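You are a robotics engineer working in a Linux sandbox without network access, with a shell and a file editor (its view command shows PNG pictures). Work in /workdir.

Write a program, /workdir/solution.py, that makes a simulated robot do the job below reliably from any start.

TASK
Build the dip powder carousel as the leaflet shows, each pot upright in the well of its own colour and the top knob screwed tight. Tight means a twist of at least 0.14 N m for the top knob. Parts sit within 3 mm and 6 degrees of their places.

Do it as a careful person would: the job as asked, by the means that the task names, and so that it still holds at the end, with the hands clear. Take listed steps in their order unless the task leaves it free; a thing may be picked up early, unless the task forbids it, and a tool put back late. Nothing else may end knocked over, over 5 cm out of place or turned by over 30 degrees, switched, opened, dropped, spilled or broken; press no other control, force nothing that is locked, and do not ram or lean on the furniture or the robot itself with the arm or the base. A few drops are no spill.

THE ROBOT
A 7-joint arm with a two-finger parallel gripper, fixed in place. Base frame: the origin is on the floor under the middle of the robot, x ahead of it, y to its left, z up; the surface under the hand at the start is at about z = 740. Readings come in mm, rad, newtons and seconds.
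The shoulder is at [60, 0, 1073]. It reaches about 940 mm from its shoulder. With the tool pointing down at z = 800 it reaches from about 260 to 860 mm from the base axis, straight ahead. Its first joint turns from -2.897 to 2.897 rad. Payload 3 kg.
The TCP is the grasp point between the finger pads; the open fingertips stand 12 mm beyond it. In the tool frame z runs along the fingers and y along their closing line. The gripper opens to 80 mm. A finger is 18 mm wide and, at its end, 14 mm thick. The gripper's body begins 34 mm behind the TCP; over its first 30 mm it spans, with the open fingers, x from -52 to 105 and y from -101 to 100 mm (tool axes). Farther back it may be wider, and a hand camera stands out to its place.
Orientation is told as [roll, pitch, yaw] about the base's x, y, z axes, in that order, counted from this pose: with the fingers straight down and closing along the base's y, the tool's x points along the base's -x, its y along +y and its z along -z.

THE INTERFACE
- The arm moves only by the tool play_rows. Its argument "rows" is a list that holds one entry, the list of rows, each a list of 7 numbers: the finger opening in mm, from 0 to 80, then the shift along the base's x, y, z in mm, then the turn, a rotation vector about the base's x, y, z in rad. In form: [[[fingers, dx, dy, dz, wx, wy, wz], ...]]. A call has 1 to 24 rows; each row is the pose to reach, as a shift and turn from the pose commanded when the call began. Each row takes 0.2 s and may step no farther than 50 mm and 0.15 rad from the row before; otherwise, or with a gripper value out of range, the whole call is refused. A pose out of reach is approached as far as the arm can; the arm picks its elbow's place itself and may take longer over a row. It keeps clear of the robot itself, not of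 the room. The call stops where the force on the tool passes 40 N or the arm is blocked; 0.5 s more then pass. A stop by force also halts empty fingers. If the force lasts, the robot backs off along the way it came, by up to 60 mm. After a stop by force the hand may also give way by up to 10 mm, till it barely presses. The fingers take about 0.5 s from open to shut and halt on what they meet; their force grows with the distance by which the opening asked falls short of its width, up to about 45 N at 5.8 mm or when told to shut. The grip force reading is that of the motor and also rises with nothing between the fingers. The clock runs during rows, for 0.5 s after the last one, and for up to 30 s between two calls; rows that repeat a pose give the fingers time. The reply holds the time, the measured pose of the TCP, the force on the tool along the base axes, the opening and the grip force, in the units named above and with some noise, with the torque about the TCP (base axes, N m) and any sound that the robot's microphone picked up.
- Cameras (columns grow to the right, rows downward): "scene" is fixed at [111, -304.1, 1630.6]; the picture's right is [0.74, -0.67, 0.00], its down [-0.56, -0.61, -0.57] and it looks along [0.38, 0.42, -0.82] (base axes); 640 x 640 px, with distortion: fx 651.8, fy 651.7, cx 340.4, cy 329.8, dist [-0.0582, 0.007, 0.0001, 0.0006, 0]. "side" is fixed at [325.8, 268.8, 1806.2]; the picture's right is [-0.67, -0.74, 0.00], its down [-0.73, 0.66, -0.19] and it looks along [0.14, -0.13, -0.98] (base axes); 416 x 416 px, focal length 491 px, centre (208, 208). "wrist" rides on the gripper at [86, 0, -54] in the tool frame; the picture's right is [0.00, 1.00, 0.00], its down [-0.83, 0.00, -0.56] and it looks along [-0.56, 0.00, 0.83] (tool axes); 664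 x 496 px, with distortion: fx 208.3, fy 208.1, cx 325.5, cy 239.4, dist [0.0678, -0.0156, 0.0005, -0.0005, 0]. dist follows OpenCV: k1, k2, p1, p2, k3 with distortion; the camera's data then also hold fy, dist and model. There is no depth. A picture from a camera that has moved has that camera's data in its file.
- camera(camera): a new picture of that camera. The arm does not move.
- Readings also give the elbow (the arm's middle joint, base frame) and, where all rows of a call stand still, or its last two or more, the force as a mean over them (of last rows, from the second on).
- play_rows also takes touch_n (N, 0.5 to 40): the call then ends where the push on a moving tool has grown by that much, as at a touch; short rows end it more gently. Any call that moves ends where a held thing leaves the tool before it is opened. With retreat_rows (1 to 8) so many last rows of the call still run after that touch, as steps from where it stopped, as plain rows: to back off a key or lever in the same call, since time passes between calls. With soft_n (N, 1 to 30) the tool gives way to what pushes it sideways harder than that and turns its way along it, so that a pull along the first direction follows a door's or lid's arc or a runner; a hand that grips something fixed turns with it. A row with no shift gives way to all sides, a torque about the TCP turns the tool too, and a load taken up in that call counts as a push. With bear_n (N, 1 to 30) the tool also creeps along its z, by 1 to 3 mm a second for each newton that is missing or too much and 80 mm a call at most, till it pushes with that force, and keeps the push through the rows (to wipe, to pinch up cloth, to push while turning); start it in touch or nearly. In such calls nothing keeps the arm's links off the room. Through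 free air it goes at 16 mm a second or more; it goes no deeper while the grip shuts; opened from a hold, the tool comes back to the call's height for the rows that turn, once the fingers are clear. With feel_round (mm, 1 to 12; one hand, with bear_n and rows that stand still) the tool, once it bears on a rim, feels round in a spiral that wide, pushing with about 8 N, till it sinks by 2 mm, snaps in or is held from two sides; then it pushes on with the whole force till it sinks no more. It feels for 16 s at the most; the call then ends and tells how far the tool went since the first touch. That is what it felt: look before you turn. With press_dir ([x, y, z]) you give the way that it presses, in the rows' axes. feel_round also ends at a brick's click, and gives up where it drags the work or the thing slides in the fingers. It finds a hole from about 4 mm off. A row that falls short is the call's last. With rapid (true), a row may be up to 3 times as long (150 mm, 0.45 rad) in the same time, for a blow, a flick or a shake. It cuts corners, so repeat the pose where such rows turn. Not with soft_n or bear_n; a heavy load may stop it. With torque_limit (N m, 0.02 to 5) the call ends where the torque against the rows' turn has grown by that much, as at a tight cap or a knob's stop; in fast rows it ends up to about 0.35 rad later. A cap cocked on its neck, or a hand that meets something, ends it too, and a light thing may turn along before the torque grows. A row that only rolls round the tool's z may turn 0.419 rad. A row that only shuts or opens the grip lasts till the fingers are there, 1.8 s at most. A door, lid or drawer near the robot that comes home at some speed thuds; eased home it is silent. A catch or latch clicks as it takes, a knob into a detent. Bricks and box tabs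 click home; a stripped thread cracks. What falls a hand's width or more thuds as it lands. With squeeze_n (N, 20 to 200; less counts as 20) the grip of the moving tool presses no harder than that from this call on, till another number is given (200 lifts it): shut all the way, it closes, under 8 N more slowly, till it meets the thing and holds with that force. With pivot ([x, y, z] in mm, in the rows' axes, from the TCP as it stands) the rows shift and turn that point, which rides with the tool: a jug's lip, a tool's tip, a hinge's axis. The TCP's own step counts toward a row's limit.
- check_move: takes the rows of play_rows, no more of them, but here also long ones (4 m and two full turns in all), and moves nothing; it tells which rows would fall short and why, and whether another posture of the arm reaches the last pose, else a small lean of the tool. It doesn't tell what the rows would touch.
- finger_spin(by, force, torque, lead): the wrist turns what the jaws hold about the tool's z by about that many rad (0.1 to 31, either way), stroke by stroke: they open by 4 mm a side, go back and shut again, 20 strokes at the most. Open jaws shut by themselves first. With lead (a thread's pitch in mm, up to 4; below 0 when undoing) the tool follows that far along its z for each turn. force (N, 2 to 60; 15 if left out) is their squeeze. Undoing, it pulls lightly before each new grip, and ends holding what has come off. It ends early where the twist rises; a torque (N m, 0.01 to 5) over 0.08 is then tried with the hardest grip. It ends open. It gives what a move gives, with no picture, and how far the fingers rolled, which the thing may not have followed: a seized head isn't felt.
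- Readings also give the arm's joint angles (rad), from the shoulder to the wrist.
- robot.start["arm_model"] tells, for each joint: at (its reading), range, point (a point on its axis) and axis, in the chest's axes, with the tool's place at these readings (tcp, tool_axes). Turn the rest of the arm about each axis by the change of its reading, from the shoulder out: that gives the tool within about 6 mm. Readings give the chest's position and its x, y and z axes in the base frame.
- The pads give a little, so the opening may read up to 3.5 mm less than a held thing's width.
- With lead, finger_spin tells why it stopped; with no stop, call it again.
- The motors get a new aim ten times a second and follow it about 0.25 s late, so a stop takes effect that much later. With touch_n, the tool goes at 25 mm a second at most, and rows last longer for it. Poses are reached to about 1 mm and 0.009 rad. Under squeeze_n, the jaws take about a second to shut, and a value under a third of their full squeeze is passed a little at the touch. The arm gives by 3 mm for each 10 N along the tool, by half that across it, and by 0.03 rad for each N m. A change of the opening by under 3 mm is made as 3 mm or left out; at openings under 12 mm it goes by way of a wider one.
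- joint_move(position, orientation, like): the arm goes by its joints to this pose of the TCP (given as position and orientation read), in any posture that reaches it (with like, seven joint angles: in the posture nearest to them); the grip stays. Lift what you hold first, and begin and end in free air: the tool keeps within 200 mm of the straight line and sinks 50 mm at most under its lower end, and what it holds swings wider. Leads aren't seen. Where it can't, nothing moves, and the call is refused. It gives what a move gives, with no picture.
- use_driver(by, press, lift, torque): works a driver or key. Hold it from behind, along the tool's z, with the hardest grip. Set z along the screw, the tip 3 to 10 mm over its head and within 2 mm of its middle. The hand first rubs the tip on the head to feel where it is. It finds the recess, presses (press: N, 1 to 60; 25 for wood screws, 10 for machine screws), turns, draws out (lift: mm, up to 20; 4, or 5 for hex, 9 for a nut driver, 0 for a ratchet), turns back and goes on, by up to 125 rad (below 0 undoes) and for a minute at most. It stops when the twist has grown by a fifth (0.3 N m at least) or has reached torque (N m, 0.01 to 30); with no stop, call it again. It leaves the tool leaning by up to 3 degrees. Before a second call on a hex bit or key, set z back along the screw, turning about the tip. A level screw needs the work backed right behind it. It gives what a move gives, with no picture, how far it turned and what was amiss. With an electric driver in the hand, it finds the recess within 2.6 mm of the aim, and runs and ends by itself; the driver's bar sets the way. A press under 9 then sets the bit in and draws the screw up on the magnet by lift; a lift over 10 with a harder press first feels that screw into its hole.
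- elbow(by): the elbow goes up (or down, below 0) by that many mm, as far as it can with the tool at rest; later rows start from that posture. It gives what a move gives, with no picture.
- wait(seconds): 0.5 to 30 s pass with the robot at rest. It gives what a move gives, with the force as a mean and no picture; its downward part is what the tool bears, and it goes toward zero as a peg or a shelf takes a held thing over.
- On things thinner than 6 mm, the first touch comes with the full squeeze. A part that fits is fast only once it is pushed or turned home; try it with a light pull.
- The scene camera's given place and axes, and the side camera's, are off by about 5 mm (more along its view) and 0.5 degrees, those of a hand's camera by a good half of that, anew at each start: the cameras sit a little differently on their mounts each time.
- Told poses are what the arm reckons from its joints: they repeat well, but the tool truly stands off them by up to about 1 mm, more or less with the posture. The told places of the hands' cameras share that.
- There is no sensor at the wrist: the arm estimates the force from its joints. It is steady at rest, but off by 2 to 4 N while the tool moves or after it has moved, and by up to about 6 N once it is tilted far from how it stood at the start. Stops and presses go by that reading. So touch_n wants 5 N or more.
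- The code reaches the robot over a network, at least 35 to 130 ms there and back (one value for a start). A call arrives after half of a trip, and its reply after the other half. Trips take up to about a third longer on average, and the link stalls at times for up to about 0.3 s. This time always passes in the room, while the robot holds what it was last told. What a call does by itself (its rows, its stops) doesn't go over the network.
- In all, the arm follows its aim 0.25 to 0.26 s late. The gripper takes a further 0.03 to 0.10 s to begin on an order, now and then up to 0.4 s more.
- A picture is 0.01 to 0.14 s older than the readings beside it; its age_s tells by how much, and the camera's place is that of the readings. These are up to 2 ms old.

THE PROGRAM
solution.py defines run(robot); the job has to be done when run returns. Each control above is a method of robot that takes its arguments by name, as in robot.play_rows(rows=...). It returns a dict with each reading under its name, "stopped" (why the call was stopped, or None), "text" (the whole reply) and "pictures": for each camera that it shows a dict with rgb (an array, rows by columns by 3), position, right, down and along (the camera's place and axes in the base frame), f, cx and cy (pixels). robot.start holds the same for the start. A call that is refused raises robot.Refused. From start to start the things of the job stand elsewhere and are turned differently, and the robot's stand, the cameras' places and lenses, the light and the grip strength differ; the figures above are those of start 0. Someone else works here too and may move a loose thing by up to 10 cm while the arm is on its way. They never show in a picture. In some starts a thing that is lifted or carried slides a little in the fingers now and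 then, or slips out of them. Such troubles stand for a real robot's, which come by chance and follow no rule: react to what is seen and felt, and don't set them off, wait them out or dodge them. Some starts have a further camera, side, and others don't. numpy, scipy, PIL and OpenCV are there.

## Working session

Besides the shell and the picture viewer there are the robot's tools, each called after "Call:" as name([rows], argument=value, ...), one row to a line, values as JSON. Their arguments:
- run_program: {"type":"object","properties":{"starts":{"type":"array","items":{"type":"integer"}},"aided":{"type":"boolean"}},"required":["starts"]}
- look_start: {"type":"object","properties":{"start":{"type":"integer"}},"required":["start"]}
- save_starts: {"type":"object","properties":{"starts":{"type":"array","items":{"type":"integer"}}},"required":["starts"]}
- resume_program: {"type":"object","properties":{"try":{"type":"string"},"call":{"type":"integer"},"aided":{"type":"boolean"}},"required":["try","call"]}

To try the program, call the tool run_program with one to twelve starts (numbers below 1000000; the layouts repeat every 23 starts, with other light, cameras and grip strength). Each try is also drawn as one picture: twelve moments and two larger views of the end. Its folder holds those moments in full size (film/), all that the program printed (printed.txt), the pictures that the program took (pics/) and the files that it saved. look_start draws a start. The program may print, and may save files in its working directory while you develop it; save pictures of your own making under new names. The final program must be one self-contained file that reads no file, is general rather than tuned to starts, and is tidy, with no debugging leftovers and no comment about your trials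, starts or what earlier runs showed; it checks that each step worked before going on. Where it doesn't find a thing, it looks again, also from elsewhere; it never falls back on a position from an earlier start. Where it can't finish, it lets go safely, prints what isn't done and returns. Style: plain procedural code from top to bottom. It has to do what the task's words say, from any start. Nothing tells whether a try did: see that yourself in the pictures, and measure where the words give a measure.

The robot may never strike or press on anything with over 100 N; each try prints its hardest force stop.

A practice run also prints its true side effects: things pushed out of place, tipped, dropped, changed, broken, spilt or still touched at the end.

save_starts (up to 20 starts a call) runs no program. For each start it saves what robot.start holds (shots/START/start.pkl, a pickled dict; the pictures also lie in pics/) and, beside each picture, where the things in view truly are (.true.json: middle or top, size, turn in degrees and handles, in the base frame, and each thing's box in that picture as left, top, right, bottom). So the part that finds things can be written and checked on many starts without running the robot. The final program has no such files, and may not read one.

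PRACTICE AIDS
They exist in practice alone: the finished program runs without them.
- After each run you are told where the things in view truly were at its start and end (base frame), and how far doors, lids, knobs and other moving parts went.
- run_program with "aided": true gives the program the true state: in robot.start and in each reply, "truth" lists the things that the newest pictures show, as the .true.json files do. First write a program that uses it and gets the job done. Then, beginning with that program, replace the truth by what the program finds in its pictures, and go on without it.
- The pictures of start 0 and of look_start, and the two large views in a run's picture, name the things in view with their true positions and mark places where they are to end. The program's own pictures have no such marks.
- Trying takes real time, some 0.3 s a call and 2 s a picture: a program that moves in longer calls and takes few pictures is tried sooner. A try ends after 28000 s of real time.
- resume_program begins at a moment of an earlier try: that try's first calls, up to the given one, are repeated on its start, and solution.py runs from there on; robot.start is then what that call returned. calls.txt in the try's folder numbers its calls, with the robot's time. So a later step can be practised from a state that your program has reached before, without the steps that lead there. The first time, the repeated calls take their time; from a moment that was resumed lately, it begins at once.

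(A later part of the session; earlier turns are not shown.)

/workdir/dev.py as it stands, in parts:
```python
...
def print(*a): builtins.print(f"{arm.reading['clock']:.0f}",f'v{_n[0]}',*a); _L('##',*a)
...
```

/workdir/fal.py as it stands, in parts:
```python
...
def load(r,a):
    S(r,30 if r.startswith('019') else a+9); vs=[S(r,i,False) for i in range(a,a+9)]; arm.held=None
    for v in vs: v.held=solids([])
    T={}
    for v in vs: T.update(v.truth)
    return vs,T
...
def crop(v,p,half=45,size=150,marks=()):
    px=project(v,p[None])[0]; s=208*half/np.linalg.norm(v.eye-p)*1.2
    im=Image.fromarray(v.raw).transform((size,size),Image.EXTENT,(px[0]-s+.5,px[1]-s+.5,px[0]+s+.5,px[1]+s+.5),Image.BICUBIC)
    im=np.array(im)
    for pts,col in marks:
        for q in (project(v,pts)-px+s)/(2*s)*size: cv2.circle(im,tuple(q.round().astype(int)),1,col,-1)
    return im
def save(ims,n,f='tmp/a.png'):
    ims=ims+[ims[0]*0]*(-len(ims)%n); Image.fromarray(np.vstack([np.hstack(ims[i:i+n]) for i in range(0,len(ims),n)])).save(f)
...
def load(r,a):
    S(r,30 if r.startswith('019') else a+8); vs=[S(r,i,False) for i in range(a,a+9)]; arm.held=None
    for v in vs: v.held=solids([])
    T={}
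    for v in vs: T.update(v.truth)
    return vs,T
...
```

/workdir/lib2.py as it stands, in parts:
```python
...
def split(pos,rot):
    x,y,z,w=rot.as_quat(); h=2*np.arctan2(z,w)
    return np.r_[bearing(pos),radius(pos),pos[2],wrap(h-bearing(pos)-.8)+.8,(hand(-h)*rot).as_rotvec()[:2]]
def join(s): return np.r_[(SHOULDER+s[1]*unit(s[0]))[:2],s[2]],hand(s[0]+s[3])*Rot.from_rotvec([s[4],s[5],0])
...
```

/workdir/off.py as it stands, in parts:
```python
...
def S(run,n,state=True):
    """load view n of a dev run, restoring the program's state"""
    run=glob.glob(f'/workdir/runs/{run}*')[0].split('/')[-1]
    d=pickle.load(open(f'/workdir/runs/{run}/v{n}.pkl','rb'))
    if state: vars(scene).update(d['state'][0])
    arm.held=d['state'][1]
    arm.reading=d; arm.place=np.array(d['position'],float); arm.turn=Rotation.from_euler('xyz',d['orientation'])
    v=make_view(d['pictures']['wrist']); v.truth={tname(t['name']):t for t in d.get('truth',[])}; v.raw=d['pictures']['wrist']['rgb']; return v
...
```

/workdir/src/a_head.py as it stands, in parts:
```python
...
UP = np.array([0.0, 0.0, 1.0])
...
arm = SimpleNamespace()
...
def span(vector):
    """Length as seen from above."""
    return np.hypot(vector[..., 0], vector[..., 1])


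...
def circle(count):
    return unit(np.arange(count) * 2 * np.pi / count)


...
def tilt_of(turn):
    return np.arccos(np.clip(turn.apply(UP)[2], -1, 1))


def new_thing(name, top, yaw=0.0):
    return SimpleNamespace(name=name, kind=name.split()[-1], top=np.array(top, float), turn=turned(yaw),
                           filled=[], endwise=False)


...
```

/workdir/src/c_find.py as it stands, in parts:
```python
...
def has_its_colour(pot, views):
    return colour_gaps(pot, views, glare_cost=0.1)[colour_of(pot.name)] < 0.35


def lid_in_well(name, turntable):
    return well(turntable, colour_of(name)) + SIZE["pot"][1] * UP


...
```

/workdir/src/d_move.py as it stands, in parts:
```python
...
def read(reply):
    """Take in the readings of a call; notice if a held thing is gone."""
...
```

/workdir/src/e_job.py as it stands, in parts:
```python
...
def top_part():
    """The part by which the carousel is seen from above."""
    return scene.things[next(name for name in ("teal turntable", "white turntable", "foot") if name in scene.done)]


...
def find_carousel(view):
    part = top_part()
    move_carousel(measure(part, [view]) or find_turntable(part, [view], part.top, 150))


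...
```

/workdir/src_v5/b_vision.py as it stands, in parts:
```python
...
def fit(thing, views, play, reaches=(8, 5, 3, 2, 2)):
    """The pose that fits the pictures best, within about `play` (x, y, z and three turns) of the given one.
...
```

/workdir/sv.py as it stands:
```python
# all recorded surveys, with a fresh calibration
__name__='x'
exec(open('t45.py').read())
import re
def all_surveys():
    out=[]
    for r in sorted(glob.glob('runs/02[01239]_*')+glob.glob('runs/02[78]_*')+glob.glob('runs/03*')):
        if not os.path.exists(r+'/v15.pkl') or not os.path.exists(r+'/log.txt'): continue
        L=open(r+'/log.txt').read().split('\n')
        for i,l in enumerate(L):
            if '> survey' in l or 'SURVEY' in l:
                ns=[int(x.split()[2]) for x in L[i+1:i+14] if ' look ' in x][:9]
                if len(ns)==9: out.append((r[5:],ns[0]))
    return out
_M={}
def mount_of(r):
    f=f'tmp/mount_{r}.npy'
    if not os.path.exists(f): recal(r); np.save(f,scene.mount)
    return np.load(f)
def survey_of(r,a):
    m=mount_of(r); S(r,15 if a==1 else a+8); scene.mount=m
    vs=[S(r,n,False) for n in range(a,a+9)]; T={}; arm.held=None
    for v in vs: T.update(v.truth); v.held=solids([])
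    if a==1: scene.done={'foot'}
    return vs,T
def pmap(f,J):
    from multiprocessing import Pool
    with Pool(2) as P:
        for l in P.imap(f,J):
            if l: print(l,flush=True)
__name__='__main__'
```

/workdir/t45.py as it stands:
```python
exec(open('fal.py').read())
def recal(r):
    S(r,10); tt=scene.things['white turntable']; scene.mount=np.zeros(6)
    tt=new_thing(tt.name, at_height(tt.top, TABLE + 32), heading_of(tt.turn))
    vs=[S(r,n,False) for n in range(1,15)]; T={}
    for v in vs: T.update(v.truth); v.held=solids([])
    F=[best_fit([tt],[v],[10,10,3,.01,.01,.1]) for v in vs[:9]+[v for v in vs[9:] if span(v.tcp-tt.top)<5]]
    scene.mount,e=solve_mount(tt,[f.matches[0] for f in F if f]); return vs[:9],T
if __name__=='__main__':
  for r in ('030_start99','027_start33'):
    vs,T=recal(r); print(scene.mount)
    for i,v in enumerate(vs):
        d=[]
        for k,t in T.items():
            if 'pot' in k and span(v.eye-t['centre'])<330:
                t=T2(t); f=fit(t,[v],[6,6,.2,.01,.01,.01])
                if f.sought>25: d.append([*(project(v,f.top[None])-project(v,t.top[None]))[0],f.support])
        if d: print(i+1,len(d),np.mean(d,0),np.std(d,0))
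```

Call:
run_program(starts=[238,239,240,241,266,268,259,253,254,255,265,267])

```text
start 238: the program ran to its end; ended at 1098 s after 558 calls; force stops 0; side effects: none; picture: runs/037_start238/film.png
truly, at the start (base frame, mm): carousel foot middle [416.0, 488.0, 802.0], turned -57.0 degrees; red powder pot middle [248.0, 617.0, 763.0], turned -48.0 degrees; orange powder pot middle [199.0, 486.0, 763.0], turned -48.0 degrees; yellow powder pot middle [218.0, 808.0, 757.0], turned 153.0 degrees; green powder pot middle [145.0, 630.0, 763.0], turned -94.0 degrees; blue powder pot middle [337.0, 610.0, 763.0], turned -48.0 degrees; purple powder pot middle [202.0, 575.0, 763.0], turned -48.0 degrees; white turntable middle [502.0, 254.0, 756.0], turned -45.0 degrees; white powder pot middle [245.0, 528.0, 763.0], turned -48.0 degrees; pink powder pot middle [294.0, 658.0, 763.0], turned -48.0 degrees; beige powder pot middle [140.0, 532.0, 763.0], turned 96.0 degrees; brown powder pot middle [291.0, 569.0, 763.0], turned -48.0 degrees; grey powder pot middle [72.0, 704.0, 757.0], turned 7.0 degrees; black powder pot middle [164.0, 747.0, 757.0], turned 40.0 degrees; teal turntable middle [621.0, 397.0, 756.0], turned -48.0 degrees; spacer sleeve middle [303.0, 763.0, 760.0], turned -167.0 degrees
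truly, at the end (base frame, mm): carousel foot middle [416.0, 488.0, 802.0], turned -57.0 degrees; red powder pot middle [365.0, 464.0, 782.0], turned -107.0 degrees; orange powder pot middle [412.0, 431.0, 782.0], turned 4.0 degrees; yellow powder pot middle [463.0, 454.0, 782.0], turned -161.0 degrees; green powder pot middle [469.0, 511.0, 782.0], turned 19.0 degrees; blue powder pot middle [422.0, 544.0, 782.0], turned 118.0 degrees; purple powder pot middle [370.0, 521.0, 782.0], turned -171.0 degrees; white turntable middle [416.0, 488.0, 776.0], turned -35.0 degrees; white powder pot middle [365.0, 464.0, 842.0], turned -58.0 degrees; pink powder pot middle [412.0, 432.0, 842.0], turned -42.0 degrees; beige powder pot middle [464.0, 455.0, 842.0], turned 152.0 degrees; brown powder pot middle [469.0, 512.0, 842.0], turned 140.0 degrees; grey powder pot middle [421.0, 545.0, 842.0], turned 165.0 degrees; black powder pot middle [369.0, 521.0, 842.0], turned -85.0 degrees; teal turntable middle [416.0, 488.0, 836.0], turned -35.0 degrees; spacer sleeve middle [416.0, 488.0, 806.0], turned -141.0 degrees
1098 v81 The carousel is built.

start 239: the program ran to its end; ended at 1294 s after 654 calls; force stops 0; side effects: none; picture: runs/037_start239/film.png
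truly, at the start (base frame, mm): carousel foot middle [460.0, 517.0, 802.0], turned -142.0 degrees; red powder pot middle [240.0, 629.0, 763.0], turned -45.0 degrees; orange powder pot middle [227.0, 463.0, 761.0], turned 41.0 degrees; yellow powder pot middle [165.0, 641.0, 763.0], turned 137.0 degrees; green powder pot middle [202.0, 838.0, 757.0], turned 79.0 degrees; blue powder pot middle [329.0, 627.0, 763.0], turned -45.0 degrees; purple powder pot middle [196.0, 585.0, 763.0], turned -45.0 degrees; white turntable middle [507.0, 251.0, 756.0], turned -59.0 degrees; white powder pot middle [241.0, 540.0, 763.0], turned -45.0 degrees; pink powder pot middle [284.0, 672.0, 763.0], turned -45.0 degrees; beige powder pot middle [161.0, 536.0, 763.0], turned 153.0 degrees; brown powder pot middle [285.0, 583.0, 763.0], turned -45.0 degrees; grey powder pot middle [64.0, 687.0, 757.0], turned 157.0 degrees; black powder pot middle [131.0, 726.0, 757.0], turned -70.0 degrees; teal turntable middle [629.0, 410.0, 756.0], turned -45.0 degrees; spacer sleeve middle [248.0, 738.0, 760.0], turned 37.0 degrees
truly, at the end (base frame, mm): carousel foot middle [460.0, 517.0, 802.0], turned -142.0 degrees; red powder pot middle [406.0, 495.0, 782.0], turned -117.0 degrees; orange powder pot middle [452.0, 460.0, 782.0], turned -25.0 degrees; yellow powder pot middle [504.0, 481.0, 782.0], turned -169.0 degrees; green powder pot middle [512.0, 538.0, 782.0], turned 66.0 degrees; blue powder pot middle [468.0, 573.0, 782.0], turned 120.0 degrees; purple powder pot middle [415.0, 552.0, 782.0], turned -173.0 degrees; white turntable middle [460.0, 517.0, 776.0], turned -37.0 degrees; white powder pot middle [407.0, 495.0, 842.0], turned -95.0 degrees; pink powder pot middle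 [453.0, 460.0, 842.0], turned -41.0 degrees; beige powder pot middle [505.0, 482.0, 842.0], turned -150.0 degrees; brown powder pot middle [512.0, 539.0, 842.0], turned 120.0 degrees; grey powder pot middle [467.0, 573.0, 842.0], turned -39.0 degrees; black powder pot middle [415.0, 551.0, 842.0], turned 170.0 degrees; teal turntable middle [460.0, 517.0, 836.0], turned -37.0 degrees; spacer sleeve middle [460.0, 517.0, 806.0], turned 47.0 degrees
260 v29 green pot: it is not where it was
271 v31 green pot: it does not sit in its well
340 v42 green pot: it has to be stood up and gripped anew
376 v44 green pot: it does not sit in its well
1294 v107 The carousel is built.

start 240: the program ran to its end; ended at 1164 s after 596 calls; force stops 0; side effects: none; picture: runs/037_start240/film.png
truly, at the start (base frame, mm): carousel foot middle [555.0, 59.0, 802.0], turned -117.0 degrees; red powder pot middle [514.0, 275.0, 763.0], turned -90.0 degrees; orange powder pot middle [390.0, 211.0, 763.0], turned -90.0 degrees; yellow powder pot middle [622.0, 420.0, 757.0], turned -156.0 degrees; green powder pot middle [409.0, 371.0, 763.0], turned 65.0 degrees; blue powder pot middle [576.0, 211.0, 763.0], turned -90.0 degrees; purple powder pot middle [452.0, 275.0, 763.0], turned -90.0 degrees; white turntable middle [440.0, -135.0, 756.0], turned -90.0 degrees; white powder pot middle [452.0, 211.0, 763.0], turned -90.0 degrees; pink powder pot middle [576.0, 275.0, 763.0], turned -90.0 degrees; beige powder pot middle [390.0, 275.0, 763.0], turned -90.0 degrees; brown powder pot middle [514.0, 211.0, 763.0], turned -90.0 degrees; grey powder pot middle [404.0, 448.0, 757.0], turned -2.0 degrees; black powder pot middle [514.0, 339.0, 763.0], turned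 -90.0 degrees; teal turntable middle [635.0, -139.0, 756.0], turned -87.0 degrees; spacer sleeve middle [700.0, 262.0, 754.0], turned 170.0 degrees
truly, at the end (base frame, mm): red powder pot middle [503.0, 81.0, 782.0], turned -155.0 degrees; orange powder pot middle [509.0, 25.0, 782.0], turned 156.0 degrees; yellow powder pot middle [562.0, 2.0, 782.0], turned -75.0 degrees; green powder pot middle [608.0, 36.0, 782.0], turned -166.0 degrees; blue powder pot middle [601.0, 93.0, 782.0], turned 73.0 degrees; purple powder pot middle [549.0, 115.0, 782.0], turned 52.0 degrees; white turntable middle [555.0, 59.0, 776.0], turned -83.0 degrees; white powder pot middle [503.0, 82.0, 842.0], turned -112.0 degrees; pink powder pot middle [509.0, 26.0, 842.0], turned -90.0 degrees; beige powder pot middle [560.0, 2.0, 842.0], turned -41.0 degrees; brown powder pot middle [607.0, 35.0, 842.0], turned 91.0 degrees; grey powder pot middle [602.0, 92.0, 842.0], turned 152.0 degrees; black powder pot middle [550.0, 116.0, 842.0], turned 147.0 degrees; teal turntable middle [555.0, 59.0, 836.0], turned -84.0 degrees; spacer sleeve middle [555.0, 59.0, 806.0], turned -147.0 degrees; top knob middle [555.0, 59.0, 864.0], turned 82.0 degrees
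68 v14 white turntable: the white turntable is not where it was
1164 v95 The carousel is built.

start 241: the program ran to its end; ended at 1206 s after 588 calls; force stops 0; side effects: none; picture: runs/037_start241/film.png
truly, at the start (base frame, mm): carousel foot middle [387.0, 490.0, 802.0], turned 51.0 degrees; red powder pot middle [169.0, 558.0, 763.0], turned -45.0 degrees; orange powder pot middle [139.0, 415.0, 763.0], turned 103.0 degrees; yellow powder pot middle [24.0, 620.0, 757.0], turned 149.0 degrees; green powder pot middle [36.0, 515.0, 763.0], turned -45.0 degrees; blue powder pot middle [258.0, 556.0, 763.0], turned -45.0 degrees; purple powder pot middle [125.0, 514.0, 763.0], turned -45.0 degrees; white turntable middle [421.0, 192.0, 756.0], turned -148.0 degrees; white powder pot middle [170.0, 469.0, 763.0], turned -45.0 degrees; pink powder pot middle [213.0, 602.0, 763.0], turned -45.0 degrees; beige powder pot middle [81.0, 470.0, 763.0], turned -45.0 degrees; brown powder pot middle [214.0, 513.0, 763.0], turned -45.0 degrees; grey powder pot middle [80.0, 559.0, 763.0], turned -45.0 degrees; black powder pot middle [120.0, 636.0, 763.0], turned 9.0 degrees; teal turntable middle [551.0, 343.0, 756.0], turned -43.0 degrees; spacer sleeve middle [339.0, 654.0, 754.0], turned 43.0 degrees
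truly, at the end (base frame, mm): carousel foot middle [387.0, 490.0, 802.0], turned 51.0 degrees; red powder pot middle [336.0, 464.0, 782.0], turned -109.0 degrees; orange powder pot middle [383.0, 433.0, 782.0], turned -19.0 degrees; yellow powder pot middle [435.0, 457.0, 782.0], turned 118.0 degrees; green powder pot middle [439.0, 514.0, 782.0], turned 61.0 degrees; blue powder pot middle [392.0, 546.0, 782.0], turned -151.0 degrees; purple powder pot middle [341.0, 522.0, 782.0], turned 101.0 degrees; white turntable middle [387.0, 490.0, 776.0], turned -33.0 degrees; white powder pot middle [336.0, 463.0, 842.0], turned -96.0 degrees; pink powder pot middle [383.0, 433.0, 842.0], turned -38.0 degrees; beige powder pot middle [435.0, 458.0, 842.0], turned 7.0 degrees; brown powder pot middle [439.0, 515.0, 842.0], turned 120.0 degrees; grey powder pot middle [391.0, 547.0, 842.0], turned 124.0 degrees; black powder pot middle [339.0, 521.0, 842.0], turned -111.0 degrees; teal turntable middle [387.0, 490.0, 836.0], turned -33.0 degrees; spacer sleeve middle [387.0, 489.0, 806.0], turned 50.0 degrees
336 v33 yellow pot: it is not where it was
345 v35 yellow pot: it does not sit in its well
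1206 v94 The carousel is built.

start 266: the program ran to its end; ended at 1373 s after 671 calls; force stops 0; side effects: none; picture: runs/037_start266/film.png
truly, at the start (base frame, mm): carousel foot middle [631.0, 113.0, 802.0], turned -175.0 degrees; red powder pot middle [564.0, 325.0, 763.0], turned -90.0 degrees; orange powder pot middle [440.0, 261.0, 763.0], turned -90.0 degrees; yellow powder pot middle [625.0, 479.0, 757.0], turned -177.0 degrees; green powder pot middle [426.0, 415.0, 763.0], turned 159.0 degrees; blue powder pot middle [618.0, 319.0, 763.0], turned -91.0 degrees; purple powder pot middle [502.0, 325.0, 763.0], turned -90.0 degrees; white turntable middle [491.0, -106.0, 756.0], turned 180.0 degrees; white powder pot middle [502.0, 261.0, 763.0], turned -90.0 degrees; pink powder pot middle [691.0, 248.0, 763.0], turned 91.0 degrees; beige powder pot middle [440.0, 325.0, 763.0], turned -90.0 degrees; brown powder pot middle [613.0, 250.0, 763.0], turned -94.0 degrees; grey powder pot middle [427.0, 477.0, 757.0], turned -1.0 degrees; black powder pot middle [564.0, 389.0, 763.0], turned -90.0 degrees; teal turntable middle [686.0, -133.0, 756.0], turned -91.0 degrees; spacer sleeve middle [741.0, 369.0, 751.0], turned 82.0 degrees
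truly, at the end (base frame, mm): carousel foot middle [631.0, 112.0, 802.0], turned -175.0 degrees; red powder pot middle [577.0, 130.0, 782.0], turned -153.0 degrees; orange powder pot middle [588.0, 75.0, 782.0], turned 167.0 degrees; yellow powder pot middle [642.0, 56.0, 782.0], turned -99.0 degrees; green powder pot middle [685.0, 94.0, 782.0], turned -99.0 degrees; blue powder pot middle [674.0, 150.0, 782.0], turned 161.0 degrees; purple powder pot middle [619.0, 169.0, 782.0], turned 144.0 degrees; white turntable middle [631.0, 112.0, 776.0], turned -79.0 degrees; white powder pot middle [577.0, 131.0, 842.0], turned -138.0 degrees; pink powder pot middle [588.0, 75.0, 842.0], turned -88.0 degrees; beige powder pot middle [642.0, 57.0, 842.0], turned -41.0 degrees; brown powder pot middle [684.0, 94.0, 842.0], turned 128.0 degrees; grey powder pot middle [674.0, 150.0, 842.0], turned 157.0 degrees; black powder pot middle [620.0, 168.0, 842.0], turned 110.0 degrees; teal turntable middle [631.0, 113.0, 836.0], turned -79.0 degrees; spacer sleeve middle [631.0, 113.0, 806.0], turned 10.0 degrees
516 v45 sleeve: it has to be stood up and gripped anew
544 v46 sleeve: it is not on the post
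647 v61 teal turntable: it slipped out of the fingers
651 v62 teal turntable: it is not on its seat
740 v78 black pot: it is not where it was
748 v80 black pot: it does not sit in its well
1373 v118 The carousel is built.

start 268: the program ran to its end; ended at 1250 s after 632 calls; force stops 0; side effects: none; picture: runs/037_start268/film.png
truly, at the start (base frame, mm): carousel foot middle [671.0, 46.0, 802.0], turned -76.0 degrees; red powder pot middle [614.0, 275.0, 763.0], turned -90.0 degrees; orange powder pot middle [490.0, 211.0, 763.0], turned -90.0 degrees; yellow powder pot middle [732.0, 387.0, 760.0], turned -91.0 degrees; green powder pot middle [490.0, 339.0, 763.0], turned -90.0 degrees; blue powder pot middle [679.0, 198.0, 763.0], turned 48.0 degrees; purple powder pot middle [552.0, 275.0, 763.0], turned -90.0 degrees; white turntable middle [539.0, -161.0, 756.0], turned -99.0 degrees; white powder pot middle [552.0, 211.0, 763.0], turned -90.0 degrees; pink powder pot middle [676.0, 275.0, 763.0], turned -90.0 degrees; beige powder pot middle [490.0, 275.0, 763.0], turned -90.0 degrees; brown powder pot middle [614.0, 211.0, 763.0], turned -90.0 degrees; grey powder pot middle [506.0, 434.0, 757.0], turned -9.0 degrees; black powder pot middle [644.0, 409.0, 757.0], turned 150.0 degrees; teal turntable middle [737.0, -153.0, 756.0], turned -89.0 degrees; spacer sleeve middle [863.0, 290.0, 754.0], turned -177.0 degrees
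truly, at the end (base frame, mm): carousel foot middle [671.0, 46.0, 802.0], turned -76.0 degrees; red powder pot middle [619.0, 71.0, 782.0], turned -163.0 degrees; orange powder pot middle [623.0, 14.0, 782.0], turned 160.0 degrees; yellow powder pot middle [675.0, -12.0, 782.0], turned -34.0 degrees; green powder pot middle [722.0, 20.0, 782.0], turned 9.0 degrees; blue powder pot middle [719.0, 77.0, 782.0], turned -126.0 degrees; purple powder pot middle [668.0, 102.0, 782.0], turned -135.0 degrees; white turntable middle [671.0, 46.0, 776.0], turned -86.0 degrees; white powder pot middle [619.0, 70.0, 842.0], turned -140.0 degrees; pink powder pot middle [625.0, 13.0, 842.0], turned -85.0 degrees; beige powder pot middle [677.0, -11.0, 842.0], turned -34.0 degrees; brown powder pot middle [723.0, 22.0, 842.0], turned 87.0 degrees; grey powder pot middle [718.0, 79.0, 842.0], turned 155.0 degrees; black powder pot middle [666.0, 103.0, 842.0], turned 33.0 degrees; teal turntable middle [671.0, 46.0, 836.0], turned -84.0 degrees; spacer sleeve middle [671.0, 46.0, 806.0], turned -143.0 degrees
486 v45 sleeve: it has to be stood up and gripped anew
518 v46 sleeve: it is not on the post
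609 v61 teal turntable: it is not where it was
613 v62 teal turntable: it is not on its seat
1250 v105 The carousel is built.

start 259: the program ran to its end; ended at 1433 s after 693 calls; force stops 0; side effects: none; picture: runs/037_start259/film.png
truly, at the start (base frame, mm): carousel foot middle [380.0, 522.0, 802.0], turned -60.0 degrees; red powder pot middle [204.0, 664.0, 763.0], turned -45.0 degrees; orange powder pot middle [193.0, 494.0, 760.0], turned -21.0 degrees; yellow powder pot middle [16.0, 713.0, 757.0], turned -120.0 degrees; green powder pot middle [176.0, 839.0, 757.0], turned -149.0 degrees; blue powder pot middle [293.0, 663.0, 763.0], turned -45.0 degrees; purple powder pot middle [161.0, 620.0, 763.0], turned -45.0 degrees; white turntable middle [439.0, 319.0, 756.0], turned -45.0 degrees; white powder pot middle [206.0, 575.0, 763.0], turned -45.0 degrees; pink powder pot middle [248.0, 708.0, 763.0], turned -45.0 degrees; beige powder pot middle [117.0, 576.0, 763.0], turned -45.0 degrees; brown powder pot middle [250.0, 619.0, 763.0], turned -45.0 degrees; grey powder pot middle [115.0, 665.0, 763.0], turned -45.0 degrees; black powder pot middle [145.0, 755.0, 761.0], turned 4.0 degrees; teal turntable middle [596.0, 428.0, 756.0], turned -51.0 degrees; spacer sleeve middle [226.0, 756.0, 760.0], turned -135.0 degrees
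truly, at the end (base frame, mm): carousel foot middle [381.0, 522.0, 802.0], turned -60.0 degrees; red powder pot middle [332.0, 494.0, 782.0], turned -106.0 degrees; orange powder pot middle [381.0, 465.0, 782.0], turned 47.0 degrees; yellow powder pot middle [429.0, 493.0, 782.0], turned -75.0 degrees; green powder pot middle [429.0, 550.0, 782.0], turned 84.0 degrees; blue powder pot middle [381.0, 579.0, 782.0], turned 124.0 degrees; purple powder pot middle [332.0, 551.0, 782.0], turned -114.0 degrees; white turntable middle [381.0, 522.0, 776.0], turned -30.0 degrees; white powder pot middle [330.0, 494.0, 842.0], turned -52.0 degrees; pink powder pot middle [380.0, 466.0, 842.0], turned -39.0 degrees; beige powder pot middle [430.0, 493.0, 842.0], turned 12.0 degrees; brown powder pot middle [430.0, 550.0, 842.0], turned 154.0 degrees; grey powder pot middle [381.0, 579.0, 842.0], turned 126.0 degrees; black powder pot middle [331.0, 551.0, 842.0], turned -110.0 degrees; teal turntable middle [380.0, 523.0, 836.0], turned -31.0 degrees; spacer sleeve middle [380.0, 522.0, 806.0], turned -129.0 degrees
202 v24 purple pot: it does not sit in its well
367 v43 green pot: it has to be stood up and gripped anew
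402 v45 green pot: it does not sit in its well
571 v64 orange pot: it is not where it was
581 v66 orange pot: it does not sit in its well
1433 v121 The carousel is built.

start 253: the program ran to its end; ended at 1271 s after 627 calls; force stops 0; side effects: none; picture: runs/037_start253/film.png
truly, at the start (base frame, mm): carousel foot middle [535.0, 54.0, 802.0], turned -79.0 degrees; red powder pot middle [464.0, 275.0, 763.0], turned -90.0 degrees; orange powder pot middle [340.0, 211.0, 763.0], turned -90.0 degrees; yellow powder pot middle [526.0, 339.0, 763.0], turned -90.0 degrees; green powder pot middle [326.0, 430.0, 757.0], turned -1.0 degrees; blue powder pot middle [532.0, 171.0, 762.0], turned -1.0 degrees; purple powder pot middle [402.0, 275.0, 763.0], turned -90.0 degrees; white turntable middle [398.0, -166.0, 756.0], turned -85.0 degrees; white powder pot middle [402.0, 211.0, 763.0], turned -90.0 degrees; pink powder pot middle [526.0, 275.0, 763.0], turned -90.0 degrees; beige powder pot middle [340.0, 275.0, 763.0], turned -90.0 degrees; brown powder pot middle [464.0, 211.0, 763.0], turned -90.0 degrees; grey powder pot middle [518.0, 408.0, 757.0], turned -92.0 degrees; black powder pot middle [426.0, 387.0, 760.0], turned 148.0 degrees; teal turntable middle [585.0, -155.0, 756.0], turned -90.0 degrees; spacer sleeve middle [648.0, 229.0, 754.0], turned 51.0 degrees
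truly, at the end (base frame, mm): carousel foot middle [535.0, 54.0, 802.0], turned -79.0 degrees; red powder pot middle [482.0, 77.0, 782.0], turned 111.0 degrees; orange powder pot middle [489.0, 21.0, 782.0], turned 162.0 degrees; yellow powder pot middle [541.0, -3.0, 782.0], turned -48.0 degrees; green powder pot middle [587.0, 31.0, 782.0], turned 125.0 degrees; blue powder pot middle [581.0, 87.0, 782.0], turned -88.0 degrees; purple powder pot middle [529.0, 110.0, 782.0], turned 47.0 degrees; white turntable middle [535.0, 54.0, 776.0], turned -84.0 degrees; white powder pot middle [483.0, 77.0, 842.0], turned -145.0 degrees; pink powder pot middle [489.0, 21.0, 842.0], turned -91.0 degrees; beige powder pot middle [541.0, -3.0, 842.0], turned -47.0 degrees; brown powder pot middle [587.0, 30.0, 842.0], turned 83.0 degrees; grey powder pot middle [582.0, 87.0, 842.0], turned 73.0 degrees; black powder pot middle [530.0, 110.0, 842.0], turned 15.0 degrees; teal turntable middle [535.0, 54.0, 836.0], turned -84.0 degrees; spacer sleeve middle [535.0, 54.0, 806.0], turned 57.0 degrees
196 v22 purple pot: it does not go down into its well
233 v24 purple pot: it does not sit in its well
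1271 v95 The carousel is built.

start 254: the program ran to its end; ended at 1133 s after 546 calls; force stops 0; side effects: none; picture: runs/037_start254/film.png
truly, at the start (base frame, mm): carousel foot middle [560.0, 465.0, 802.0], turned -123.0 degrees; red powder pot middle [293.0, 576.0, 763.0], turned 113.0 degrees; orange powder pot middle [268.0, 425.0, 763.0], turned -45.0 degrees; yellow powder pot middle [148.0, 627.0, 757.0], turned -146.0 degrees; green powder pot middle [177.0, 515.0, 763.0], turned -45.0 degrees; blue powder pot middle [434.0, 547.0, 763.0], turned 122.0 degrees; purple powder pot middle [267.0, 514.0, 763.0], turned -45.0 degrees; white turntable middle [531.0, 235.0, 756.0], turned -46.0 degrees; white powder pot middle [347.0, 438.0, 761.0], turned -159.0 degrees; pink powder pot middle [354.0, 602.0, 763.0], turned -45.0 degrees; beige powder pot middle [223.0, 470.0, 763.0], turned -45.0 degrees; brown powder pot middle [339.0, 529.0, 763.0], turned -81.0 degrees; grey powder pot middle [205.0, 700.0, 757.0], turned 33.0 degrees; black powder pot middle [243.0, 615.0, 763.0], turned 51.0 degrees; teal turntable middle [702.0, 322.0, 756.0], turned -45.0 degrees; spacer sleeve middle [333.0, 706.0, 760.0], turned -139.0 degrees
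truly, at the end (base frame, mm): carousel foot middle [560.0, 465.0, 802.0], turned -123.0 degrees; red powder pot middle [504.0, 452.0, 782.0], turned 130.0 degrees; orange powder pot middle [544.0, 411.0, 782.0], turned -92.0 degrees; yellow powder pot middle [599.0, 423.0, 782.0], turned -103.0 degrees; green powder pot middle [615.0, 477.0, 782.0], turned 52.0 degrees; blue powder pot middle [577.0, 519.0, 782.0], turned -52.0 degrees; purple powder pot middle [521.0, 506.0, 782.0], turned -164.0 degrees; white turntable middle [560.0, 465.0, 776.0], turned -47.0 degrees; white powder pot middle [505.0, 454.0, 842.0], turned 155.0 degrees; pink powder pot middle [542.0, 411.0, 842.0], turned -45.0 degrees; beige powder pot middle [598.0, 423.0, 842.0], turned 8.0 degrees; brown powder pot middle [616.0, 477.0, 842.0], turned 40.0 degrees; grey powder pot middle [578.0, 519.0, 842.0], turned -164.0 degrees; black powder pot middle [522.0, 507.0, 842.0], turned -73.0 degrees; teal turntable middle [560.0, 465.0, 836.0], turned -48.0 degrees; spacer sleeve middle [560.0, 465.0, 806.0], turned -137.0 degrees
1133 v81 The carousel is built.

start 255: the program ran to its end; ended at 1137 s after 564 calls; force stops 0; side effects: none; picture: runs/037_start255/film.png
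truly, at the start (base frame, mm): carousel foot middle [490.0, 515.0, 802.0], turned 19.0 degrees; red powder pot middle [275.0, 593.0, 763.0], turned -45.0 degrees; orange powder pot middle [233.0, 460.0, 763.0], turned -45.0 degrees; yellow powder pot middle [59.0, 619.0, 757.0], turned -7.0 degrees; green powder pot middle [179.0, 598.0, 763.0], turned 124.0 degrees; blue powder pot middle [364.0, 592.0, 763.0], turned -45.0 degrees; purple powder pot middle [231.0, 549.0, 763.0], turned -45.0 degrees; white turntable middle [547.0, 219.0, 756.0], turned -42.0 degrees; white powder pot middle [276.0, 504.0, 763.0], turned -45.0 degrees; pink powder pot middle [319.0, 637.0, 763.0], turned -45.0 degrees; beige powder pot middle [187.0, 506.0, 763.0], turned -45.0 degrees; brown powder pot middle [320.0, 548.0, 763.0], turned -45.0 degrees; grey powder pot middle [241.0, 716.0, 761.0], turned 58.0 degrees; black powder pot middle [230.0, 639.0, 763.0], turned -45.0 degrees; teal turntable middle [670.0, 365.0, 756.0], turned -49.0 degrees; spacer sleeve middle [461.0, 696.0, 754.0], turned 146.0 degrees
truly, at the end (base frame, mm): carousel foot middle [490.0, 515.0, 802.0], turned 19.0 degrees; red powder pot middle [436.0, 496.0, 782.0], turned -114.0 degrees; orange powder pot middle [480.0, 460.0, 782.0], turned -156.0 degrees; yellow powder pot middle [534.0, 479.0, 782.0], turned 32.0 degrees; green powder pot middle [543.0, 535.0, 782.0], turned -126.0 degrees; blue powder pot middle [500.0, 571.0, 782.0], turned 122.0 degrees; purple powder pot middle [446.0, 553.0, 782.0], turned -178.0 degrees; white turntable middle [490.0, 515.0, 776.0], turned -40.0 degrees; white powder pot middle [436.0, 498.0, 842.0], turned -89.0 degrees; pink powder pot middle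 [479.0, 460.0, 842.0], turned -36.0 degrees; beige powder pot middle [532.0, 478.0, 842.0], turned 12.0 degrees; brown powder pot middle [543.0, 534.0, 842.0], turned 113.0 degrees; grey powder pot middle [500.0, 571.0, 842.0], turned -123.0 degrees; black powder pot middle [446.0, 553.0, 842.0], turned -158.0 degrees; teal turntable middle [490.0, 516.0, 836.0], turned -41.0 degrees; spacer sleeve middle [490.0, 515.0, 806.0], turned 166.0 degrees
1137 v81 The carousel is built.

start 265: the program ran to its end; ended at 1200 s after 601 calls; force stops 0; side effects: none; picture: runs/037_start265/film.png
truly, at the start (base frame, mm): carousel foot middle [429.0, 350.0, 802.0], turned -51.0 degrees; red powder pot middle [240.0, 487.0, 763.0], turned -45.0 degrees; orange powder pot middle [217.0, 339.0, 763.0], turned 156.0 degrees; yellow powder pot middle [198.0, 646.0, 757.0], turned -90.0 degrees; green powder pot middle [77.0, 571.0, 757.0], turned 179.0 degrees; blue powder pot middle [356.0, 479.0, 763.0], turned 151.0 degrees; purple powder pot middle [196.0, 443.0, 763.0], turned -45.0 degrees; white turntable middle [482.0, 147.0, 756.0], turned -48.0 degrees; white powder pot middle [241.0, 398.0, 763.0], turned -45.0 degrees; pink powder pot middle [284.0, 531.0, 763.0], turned -45.0 degrees; beige powder pot middle [152.0, 400.0, 763.0], turned -45.0 degrees; brown powder pot middle [285.0, 442.0, 763.0], turned -45.0 degrees; grey powder pot middle [151.0, 489.0, 763.0], turned -45.0 degrees; black powder pot middle [194.0, 532.0, 763.0], turned -45.0 degrees; teal turntable middle [629.0, 269.0, 756.0], turned -45.0 degrees; spacer sleeve middle [412.0, 593.0, 754.0], turned -101.0 degrees
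truly, at the end (base frame, mm): carousel foot middle [429.0, 350.0, 802.0], turned -51.0 degrees; red powder pot middle [374.0, 337.0, 782.0], turned -121.0 degrees; orange powder pot middle [414.0, 295.0, 782.0], turned 18.0 degrees; yellow powder pot middle [468.0, 309.0, 782.0], turned -24.0 degrees; green powder pot middle [485.0, 364.0, 782.0], turned -87.0 degrees; blue powder pot middle [445.0, 405.0, 782.0], turned 21.0 degrees; purple powder pot middle [390.0, 391.0, 782.0], turned 87.0 degrees; white turntable middle [429.0, 350.0, 776.0], turned -46.0 degrees; white powder pot middle [373.0, 337.0, 842.0], turned -106.0 degrees; pink powder pot middle [414.0, 296.0, 842.0], turned -49.0 degrees; beige powder pot middle [469.0, 310.0, 842.0], turned 2.0 degrees; brown powder pot middle [484.0, 365.0, 842.0], turned 125.0 degrees; grey powder pot middle [444.0, 405.0, 842.0], turned 120.0 degrees; black powder pot middle [389.0, 392.0, 842.0], turned -164.0 degrees; teal turntable middle [429.0, 350.0, 836.0], turned -46.0 degrees; spacer sleeve middle [429.0, 350.0, 806.0], turned -102.0 degrees
232 v25 blue pot: it slipped out of the fingers
239 v27 blue pot: it does not sit in its well
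1200 v94 The carousel is built.

start 267: the program ran to its end; ended at 1160 s after 589 calls; force stops 0; side effects: none; picture: runs/037_start267/film.png
truly, at the start (base frame, mm): carousel foot middle [473.0, 428.0, 802.0], turned -138.0 degrees; red powder pot middle [310.0, 558.0, 763.0], turned -45.0 degrees; orange powder pot middle [268.0, 425.0, 763.0], turned -45.0 degrees; yellow powder pot middle [282.0, 760.0, 757.0], turned -51.0 degrees; green powder pot middle [177.0, 515.0, 763.0], turned -45.0 degrees; blue powder pot middle [400.0, 556.0, 763.0], turned -45.0 degrees; purple powder pot middle [267.0, 514.0, 763.0], turned -45.0 degrees; white turntable middle [568.0, 213.0, 756.0], turned -47.0 degrees; white powder pot middle [312.0, 469.0, 763.0], turned -45.0 degrees; pink powder pot middle [354.0, 602.0, 763.0], turned -45.0 degrees; beige powder pot middle [223.0, 470.0, 763.0], turned -45.0 degrees; brown powder pot middle [356.0, 513.0, 763.0], turned -45.0 degrees; grey powder pot middle [156.0, 608.0, 757.0], turned -160.0 degrees; black powder pot middle [240.0, 619.0, 763.0], turned 139.0 degrees; teal turntable middle [700.0, 339.0, 756.0], turned -45.0 degrees; spacer sleeve middle [491.0, 666.0, 754.0], turned 170.0 degrees
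truly, at the end (base frame, mm): carousel foot middle [473.0, 428.0, 802.0], turned -138.0 degrees; red powder pot middle [418.0, 412.0, 782.0], turned -35.0 degrees; orange powder pot middle [460.0, 373.0, 782.0], turned -161.0 degrees; yellow powder pot middle [514.0, 387.0, 782.0], turned 2.0 degrees; green powder pot middle [529.0, 443.0, 782.0], turned 44.0 degrees; blue powder pot middle [489.0, 483.0, 782.0], turned 109.0 degrees; purple powder pot middle [434.0, 468.0, 782.0], turned -179.0 degrees; white turntable middle [474.0, 428.0, 776.0], turned -44.0 degrees; white powder pot middle [419.0, 413.0, 842.0], turned -63.0 degrees; pink powder pot middle [459.0, 373.0, 842.0], turned -42.0 degrees; beige powder pot middle [514.0, 387.0, 842.0], turned 12.0 degrees; brown powder pot middle [529.0, 442.0, 842.0], turned 145.0 degrees; grey powder pot middle [488.0, 483.0, 842.0], turned -60.0 degrees; black powder pot middle [433.0, 468.0, 842.0], turned 19.0 degrees; teal turntable middle [474.0, 428.0, 836.0], turned -44.0 degrees; spacer sleeve middle [474.0, 427.0, 806.0], turned -178.0 degrees
616 v58 grey pot: it slipped out of the fingers
624 v60 grey pot: it does not sit in its well
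1160 v94 The carousel is built.
```

```bash
cd /workdir; f(){ awk -v a=$2 -v b=$3 '$1>=a && $1<=b' runs/$1/log.txt | grep -v "1020\.\|1019\." | cut -c1-250; echo ....; }; f 037_start259 140 300; f 037_start253 150 235; grep -h "JOINTS" runs/037_*/log.txt | wc -l; grep -h post_top runs/037_*/log.txt | awk '{printf "%.1f ", $3}'
```

```text
144 look 19 [381.  523.2 915.1] 
144 > fit_pot purple pot
146 look 20 [161.3 619.8 914.8] 
155 look 21 [160.9 620.5 802.1] 
159    grip twist 10 lean 0.16
169    width 36.6 17.6
169 > carry
178 look 22 [331.2 494.5 834. ] 
189 stop [331.3, 494.7, 792.5] [-0.1, -0.4, 1.2] 36.6 18.0 stopped in row 13: the force on the tool changed by as much  []
189 > spin_turntable 1.0408702972001542
194 > release 45
199 look 23 [379.2 464.4 914.8] 
202 look 24 [380.6 465.6 915.1] 
202 ## purple pot: it does not sit in its well
202 > survey
226 > fit_pot purple pot
245 look 34 [380.4 465.  915.8] 
253 look 35 [380.5 467.8 817.5] 
255    grip twist -20 lean 0.16
265    width 37.0 16.9
265 > carry
273 look 36 [380.4 465.6 834.5] 
282 stop [380.9, 466.3, 791.7] [0.8, 0.4, 1.1] 37.0 16.6 stopped in row 14: the force on the tool changed by as much  []
282 > release 45
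287 look 37 [380.4 466.2 915.1] 
287 > fit_pot blue pot
291 look 38 [294.3 661.5 914.8] 
300 look 39 [293.6 663.8 802.1] 
....
155 look 21 [400.  275.4 802.5] 
158    grip twist 100 lean 0.16
167    width 37.6 17.9
167 > carry
179 look 22 [483.   77.  835.6] 
187 stop [483.1, 77.6, 802.4] [0.6, -0.7, 2.5] 37.6 18.0 stopped in row 8: the force on the tool changed by as much a []
187 > feel_for_hole 4
196 stop [481.2, 75.7, 803.1] [-0.3, -1.6, 3.6] 37.6 17.7 stopped in row 2: it sank and bears again, or is held from t ['the tool went since the first touch: [-1.7, -1.5, 0.8]']
196 ## purple pot: it does not go down into its well
196 > set_aside
196 > carry
197 JOINTS [365.4, -80.0, 844.0] [1.64, 0.61, -1.66, 2.9, 1.4, 0.73, -2.05]
205 JOINTS [364.8, -197.4, 833.9] [0.99, 0.55, -1.43, 2.71, 1.2, 0.77, -2.62]
208 JOINTS [366.0, -197.7, 793.0] [0.77, 0.6, -1.17, 2.67, 1.35, 0.73, -2.72]
211 JOINTS [365.2, -198.5, 792.9] [0.77, 0.6, -1.17, 2.67, 1.36, 0.73, -2.73]
212 JOINTS [365.4, -196.9, 792.9] [0.77, 0.6, -1.17, 2.67, 1.36, 0.73, -2.72]
216 stop [365.8, -197.4, 779.6] [0.2, -1.0, 1.0] 37.6 17.8 stopped in row 9: the force on the tool changed by as much a []
216 JOINTS [365.8, -197.4, 779.6] [0.72, 0.63, -1.1, 2.65, 1.41, 0.72, -2.76]
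216 > release 56
216 JOINTS [365.8, -197.5, 779.6] [0.72, 0.63, -1.1, 2.65, 1.41, 0.72, -2.76]
230 look 23 [481.7  76.4 914.8] 
233 look 24 [482.5  76.2 914.8] 
233 ## purple pot: it does not sit in its well
233 > survey
....
19
876.4 875.9 876.0 876.2 875.8 876.2 875.1 875.7 876.2 875.8 876.1 876.0 
```

```bash
cd /workdir && export OMP_NUM_THREADS=1 && cat > t62.py <<'E'
exec(open('fal.py').read())
ims=[]
for n in (23,24,34,37):
    v=S('037_start259',n); tt=top_part(); find_carousel(v); name='purple pot'
    top=lid_in_well(name,tt)
    pot=fit(new_thing(name,top),[v],[5,5,3,.15,.15,.001],(4,3,2,2))
    print(n,pot.top-top,round(tilt_of(pot.turn),3),round(pot.support,2),has_its_colour(pot,[v]),tt.top)
    ims.append(crop(v,top,60,300,[(top+20*circle(24),(255,0,0))]))
for n in (21,22):
    v=S('037_start253',n); ims.append(crop(v,arm.place-15*UP,45,300))
for n in (21,22):
    v=S('037_start259',n); ims.append(crop(v,arm.place-15*UP,45,300))
save(ims,4)
E
python t62.py
```

```text
23 [-0.18  3.19 -5.78] 0.018 1.0 True [381.27 522.15 792.  ]
24 [-2.26  0.75 -4.85] 0.067 1.0 True [381.28 522.39 792.  ]
34 [-0.02  3.1  -5.92] 0.021 1.0 True [381.46 522.51 792.  ]
37 [ 0.08  1.74 -4.18] 0.061 0.98 True [380.88 522.6  792.  ]
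```

View /workdir/tmp/a.png

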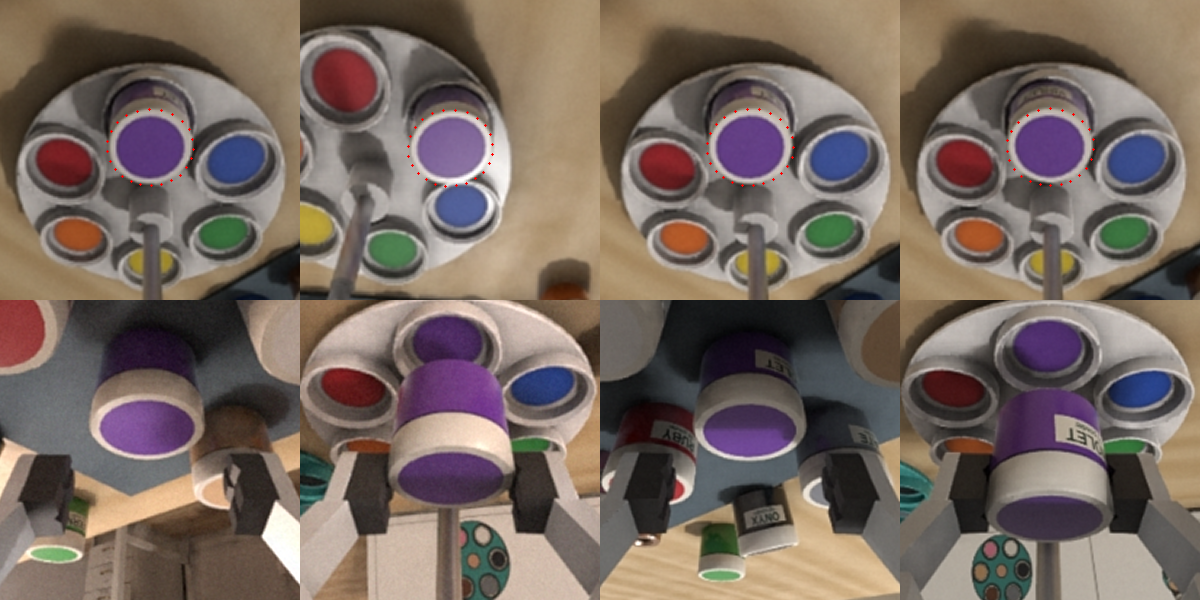

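```bash
cd /workdir && export OMP_NUM_THREADS=1 && cat > t63.py <<'E'
exec(open('sv.py').read())
def job(r):
    L=open(r+'/log.txt').read().split('\n'); out=[]; W=[]
    name=None; rel=False
    for l in L:
        if '> fit_' in l: name=' '.join(l.split()[3:]) if 'fit_pot' in l else None; rel=False
        if name and 'width' in l: W.append(float(l.split()[2]))
        if name and 'set_aside' in l or '##' in l: name=None
        if name and '> release' in l: rel=True
        if name and rel and ' look ' in l:
            v=S(r[5:],int(l.split()[2])); tt=top_part(); find_carousel(v)
            top=lid_in_well(name,tt); pot=fit(new_thing(name,top),[v],[5,5,3,.15,.15,.001],(4,3,2,2))
            d=pot.top-top; ray=(top-v.eye)/np.linalg.norm(top-v.eye); side=d-ray*d[2]/ray[2]
            out.append([d[2],span(d),span(side),tilt_of(pot.turn),pot.support]); name=None
    o=np.array(out)
    return f"{r[5:]} w {min(W):.1f}..{max(W):.1f} dz {o[:,0].min():.1f} {np.median(o[:,0]):.1f} {o[:,0].max():.1f} span {o[:,1].max():.1f} side {o[:,2].max():.1f} tilt {o[:,3].max():.2f} sup {o[:,4].min():.2f}"
pmap(job,sorted(glob.glob('runs/03[57]_*')))
E
python t63.py; python - <<'E'
import json,glob
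s=set()
for f in glob.glob('/workdir/shots/*/pics/*scene*.true.json')+glob.glob('/workdir/shots/*/*scene*.true.json'):
    d=json.load(open(f)); T=d if isinstance(d,list) else d.get('things',d)
    for t in T:
        if 'purple' in t['name']: s.add(tuple(t['size']))
print(s)
E
```

```text
035_start230 w 38.2..38.4 dz -2.4 -1.3 1.2 span 1.8 side 1.2 tilt 0.03 sup 0.81
035_start231 w 38.2..38.5 dz -2.1 -0.5 0.2 span 2.2 side 1.6 tilt 0.03 sup 0.86
035_start232 w 38.2..38.5 dz -1.2 -0.5 0.5 span 1.7 side 1.3 tilt 0.04 sup 0.89
035_start233 w 38.3..38.7 dz -1.5 -0.5 0.1 span 1.3 side 1.2 tilt 0.03 sup 0.92
035_start234 w 38.1..38.4 dz -1.8 -1.2 -0.0 span 2.0 side 1.8 tilt 0.03 sup 0.84
035_start235 w 38.2..38.5 dz -1.6 -0.7 0.1 span 1.7 side 1.4 tilt 0.03 sup 0.91
035_start236 w 37.8..38.1 dz -1.8 -1.2 -0.4 span 2.4 side 1.5 tilt 0.04 sup 0.91
035_start237 w 37.7..38.4 dz -2.8 -0.8 0.5 span 2.8 side 1.8 tilt 0.03 sup 0.83
035_start242 w 38.3..38.6 dz -1.5 -0.3 0.3 span 1.5 side 1.4 tilt 0.03 sup 0.89
035_start243 w 38.2..38.4 dz -1.7 -1.0 -0.1 span 1.7 side 1.2 tilt 0.03 sup 0.89
035_start244 w 37.7..38.5 dz -1.2 -0.6 -0.1 span 1.7 side 1.3 tilt 0.04 sup 0.89
035_start245 w 37.8..38.2 dz -1.5 -0.6 0.5 span 1.3 side 1.1 tilt 0.04 sup 0.88
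037_start238 w 37.9..38.2 dz -1.9 -1.1 0.0 span 1.9 side 1.2 tilt 0.04 sup 0.89
037_start239 w 38.1..38.4 dz -3.3 -1.0 0.5 span 2.7 side 1.5 tilt 0.03 sup 0.84
037_start240 w 38.1..38.5 dz -1.2 -0.6 0.4 span 1.6 side 1.2 tilt 0.04 sup 0.83
037_start241 w 37.9..38.4 dz -1.9 -0.7 1.1 span 1.9 side 1.2 tilt 0.04 sup 0.81
037_start253 w 37.6..38.6 dz -1.5 -0.6 0.3 span 1.3 side 1.4 tilt 0.03 sup 0.89
037_start254 w 38.0..38.4 dz -1.1 -0.7 0.4 span 1.7 side 1.4 tilt 0.03 sup 0.88
037_start255 w 38.0..38.5 dz -1.5 -0.6 0.5 span 1.6 side 1.2 tilt 0.03 sup 0.88
037_start259 w 36.6..38.4 dz -5.8 -1.3 -0.1 span 3.2 side 1.8 tilt 0.06 sup 0.86
037_start265 w 37.8..38.5 dz -2.2 -0.9 0.2 span 2.1 side 1.6 tilt 0.03 sup 0.91
037_start266 w 37.6..38.4 dz -1.9 -1.3 1.0 span 2.5 side 1.5 tilt 0.04 sup 0.88
037_start267 w 38.1..38.7 dz -1.9 -1.0 0.6 span 1.6 side 1.0 tilt 0.07 sup 0.86
037_start268 w 37.9..38.4 dz -1.8 -0.9 0.0 span 1.5 side 0.9 tilt 0.04 sup 0.89
{(40.0, 40.0, 34.0)}
```

Call:
save_starts(starts=[259,239,237])

```text
shots/259: start.pkl, pics/000_scene.true.json, pics/000_wrist.true.json, pics/000_side.true.json
shots/239: start.pkl, pics/000_scene.true.json, pics/000_wrist.true.json, pics/000_side.true.json
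shots/237: start.pkl, pics/000_scene.true.json, pics/000_wrist.true.json, pics/000_side.true.json
```

```bash
cd /workdir && python - <<'E'
import json,glob
for n in (259,239,237):
    s={}
    for f in glob.glob(f'/workdir/shots/{n}/**/*.true.json',recursive=True):
        d=json.load(open(f)); T=d if isinstance(d,list) else d.get('things',d)
        for t in T: s[t['name'].split()[0]+t['name'][-3:]]=tuple(t['size'])
    print(n,s)
E
grep " width" runs/037_start259/log.txt | awk '{printf "%s/%s ", $3,$4}'
```

```text
259 {'carouseloot': (140.0, 140.0, 124.0), 'redpot': (40.0, 40.0, 34.0), 'orangepot': (40.0, 40.0, 34.0), 'yellowpot': (40.0, 40.0, 34.0), 'greenpot': (40.0, 40.0, 34.0), 'bluepot': (40.0, 40.0, 34.0), 'purplepot': (40.0, 40.0, 34.0), 'whiteble': (164.0, 164.0, 32.0), 'whitepot': (40.0, 40.0, 34.0), 'pinkpot': (40.0, 40.0, 34.0), 'beigepot': (40.0, 40.0, 34.0), 'brownpot': (40.0, 40.0, 34.0), 'greypot': (40.0, 40.0, 34.0), 'blackpot': (40.0, 40.0, 34.0), 'tealble': (164.0, 164.0, 32.0), 'spacereve': (22.0, 22.0, 28.0)}
239 {'carouseloot': (140.0, 140.0, 124.0), 'redpot': (40.0, 40.0, 34.0), 'orangepot': (40.0, 40.0, 34.0), 'yellowpot': (40.0, 40.0, 34.0), 'greenpot': (40.0, 40.0, 34.0), 'bluepot': (40.0, 40.0, 34.0), 'purplepot': (40.0, 40.0, 34.0), 'whiteble': (164.0, 164.0, 32.0), 'whitepot': (40.0, 40.0, 34.0), 'pinkpot': (40.0, 40.0, 34.0), 'beigepot': (40.0, 40.0, 34.0), 'brownpot': (40.0, 40.0, 34.0), 'greypot': (40.0, 40.0, 34.0), 'blackpot': (40.0, 40.0, 34.0), 'tealble': (164.0, 164.0, 32.0), 'spacereve': (22.0, 22.0, 28.0)}
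237 {'carouseloot': (140.0, 140.0, 124.0), 'redpot': (40.0, 40.0, 34.0), 'orangepot': (40.0, 40.0, 34.0), 'yellowpot': (40.0, 40.0, 34.0), 'greenpot': (40.0, 40.0, 34.0), 'bluepot': (40.0, 40.0, 34.0), 'purplepot': (40.0, 40.0, 34.0), 'whiteble': (164.0, 164.0, 32.0), 'whitepot': (40.0, 40.0, 34.0), 'pinkpot': (40.0, 40.0, 34.0), 'beigepot': (40.0, 40.0, 34.0), 'brownpot': (40.0, 40.0, 34.0), 'greypot': (40.0, 40.0, 34.0), 'blackpot': (40.0, 40.0, 34.0), 'tealble': (164.0, 164.0, 32.0), 'spacereve': (22.0, 22.0, 28.0)}
25.5/41.0 36.6/17.6 37.0/16.9 38.2/11.6 38.2/12.9 38.2/11.3 38.4/13.8 38.4/11.4 38.4/12.3 20.9/41.3 25.8/41.2 38.2/10.6 38.4/13.0 38.4/12.6 38.4/13.5 38.4/12.8 38.4/12.4 29.2/40.8 29.2/40.9 
```

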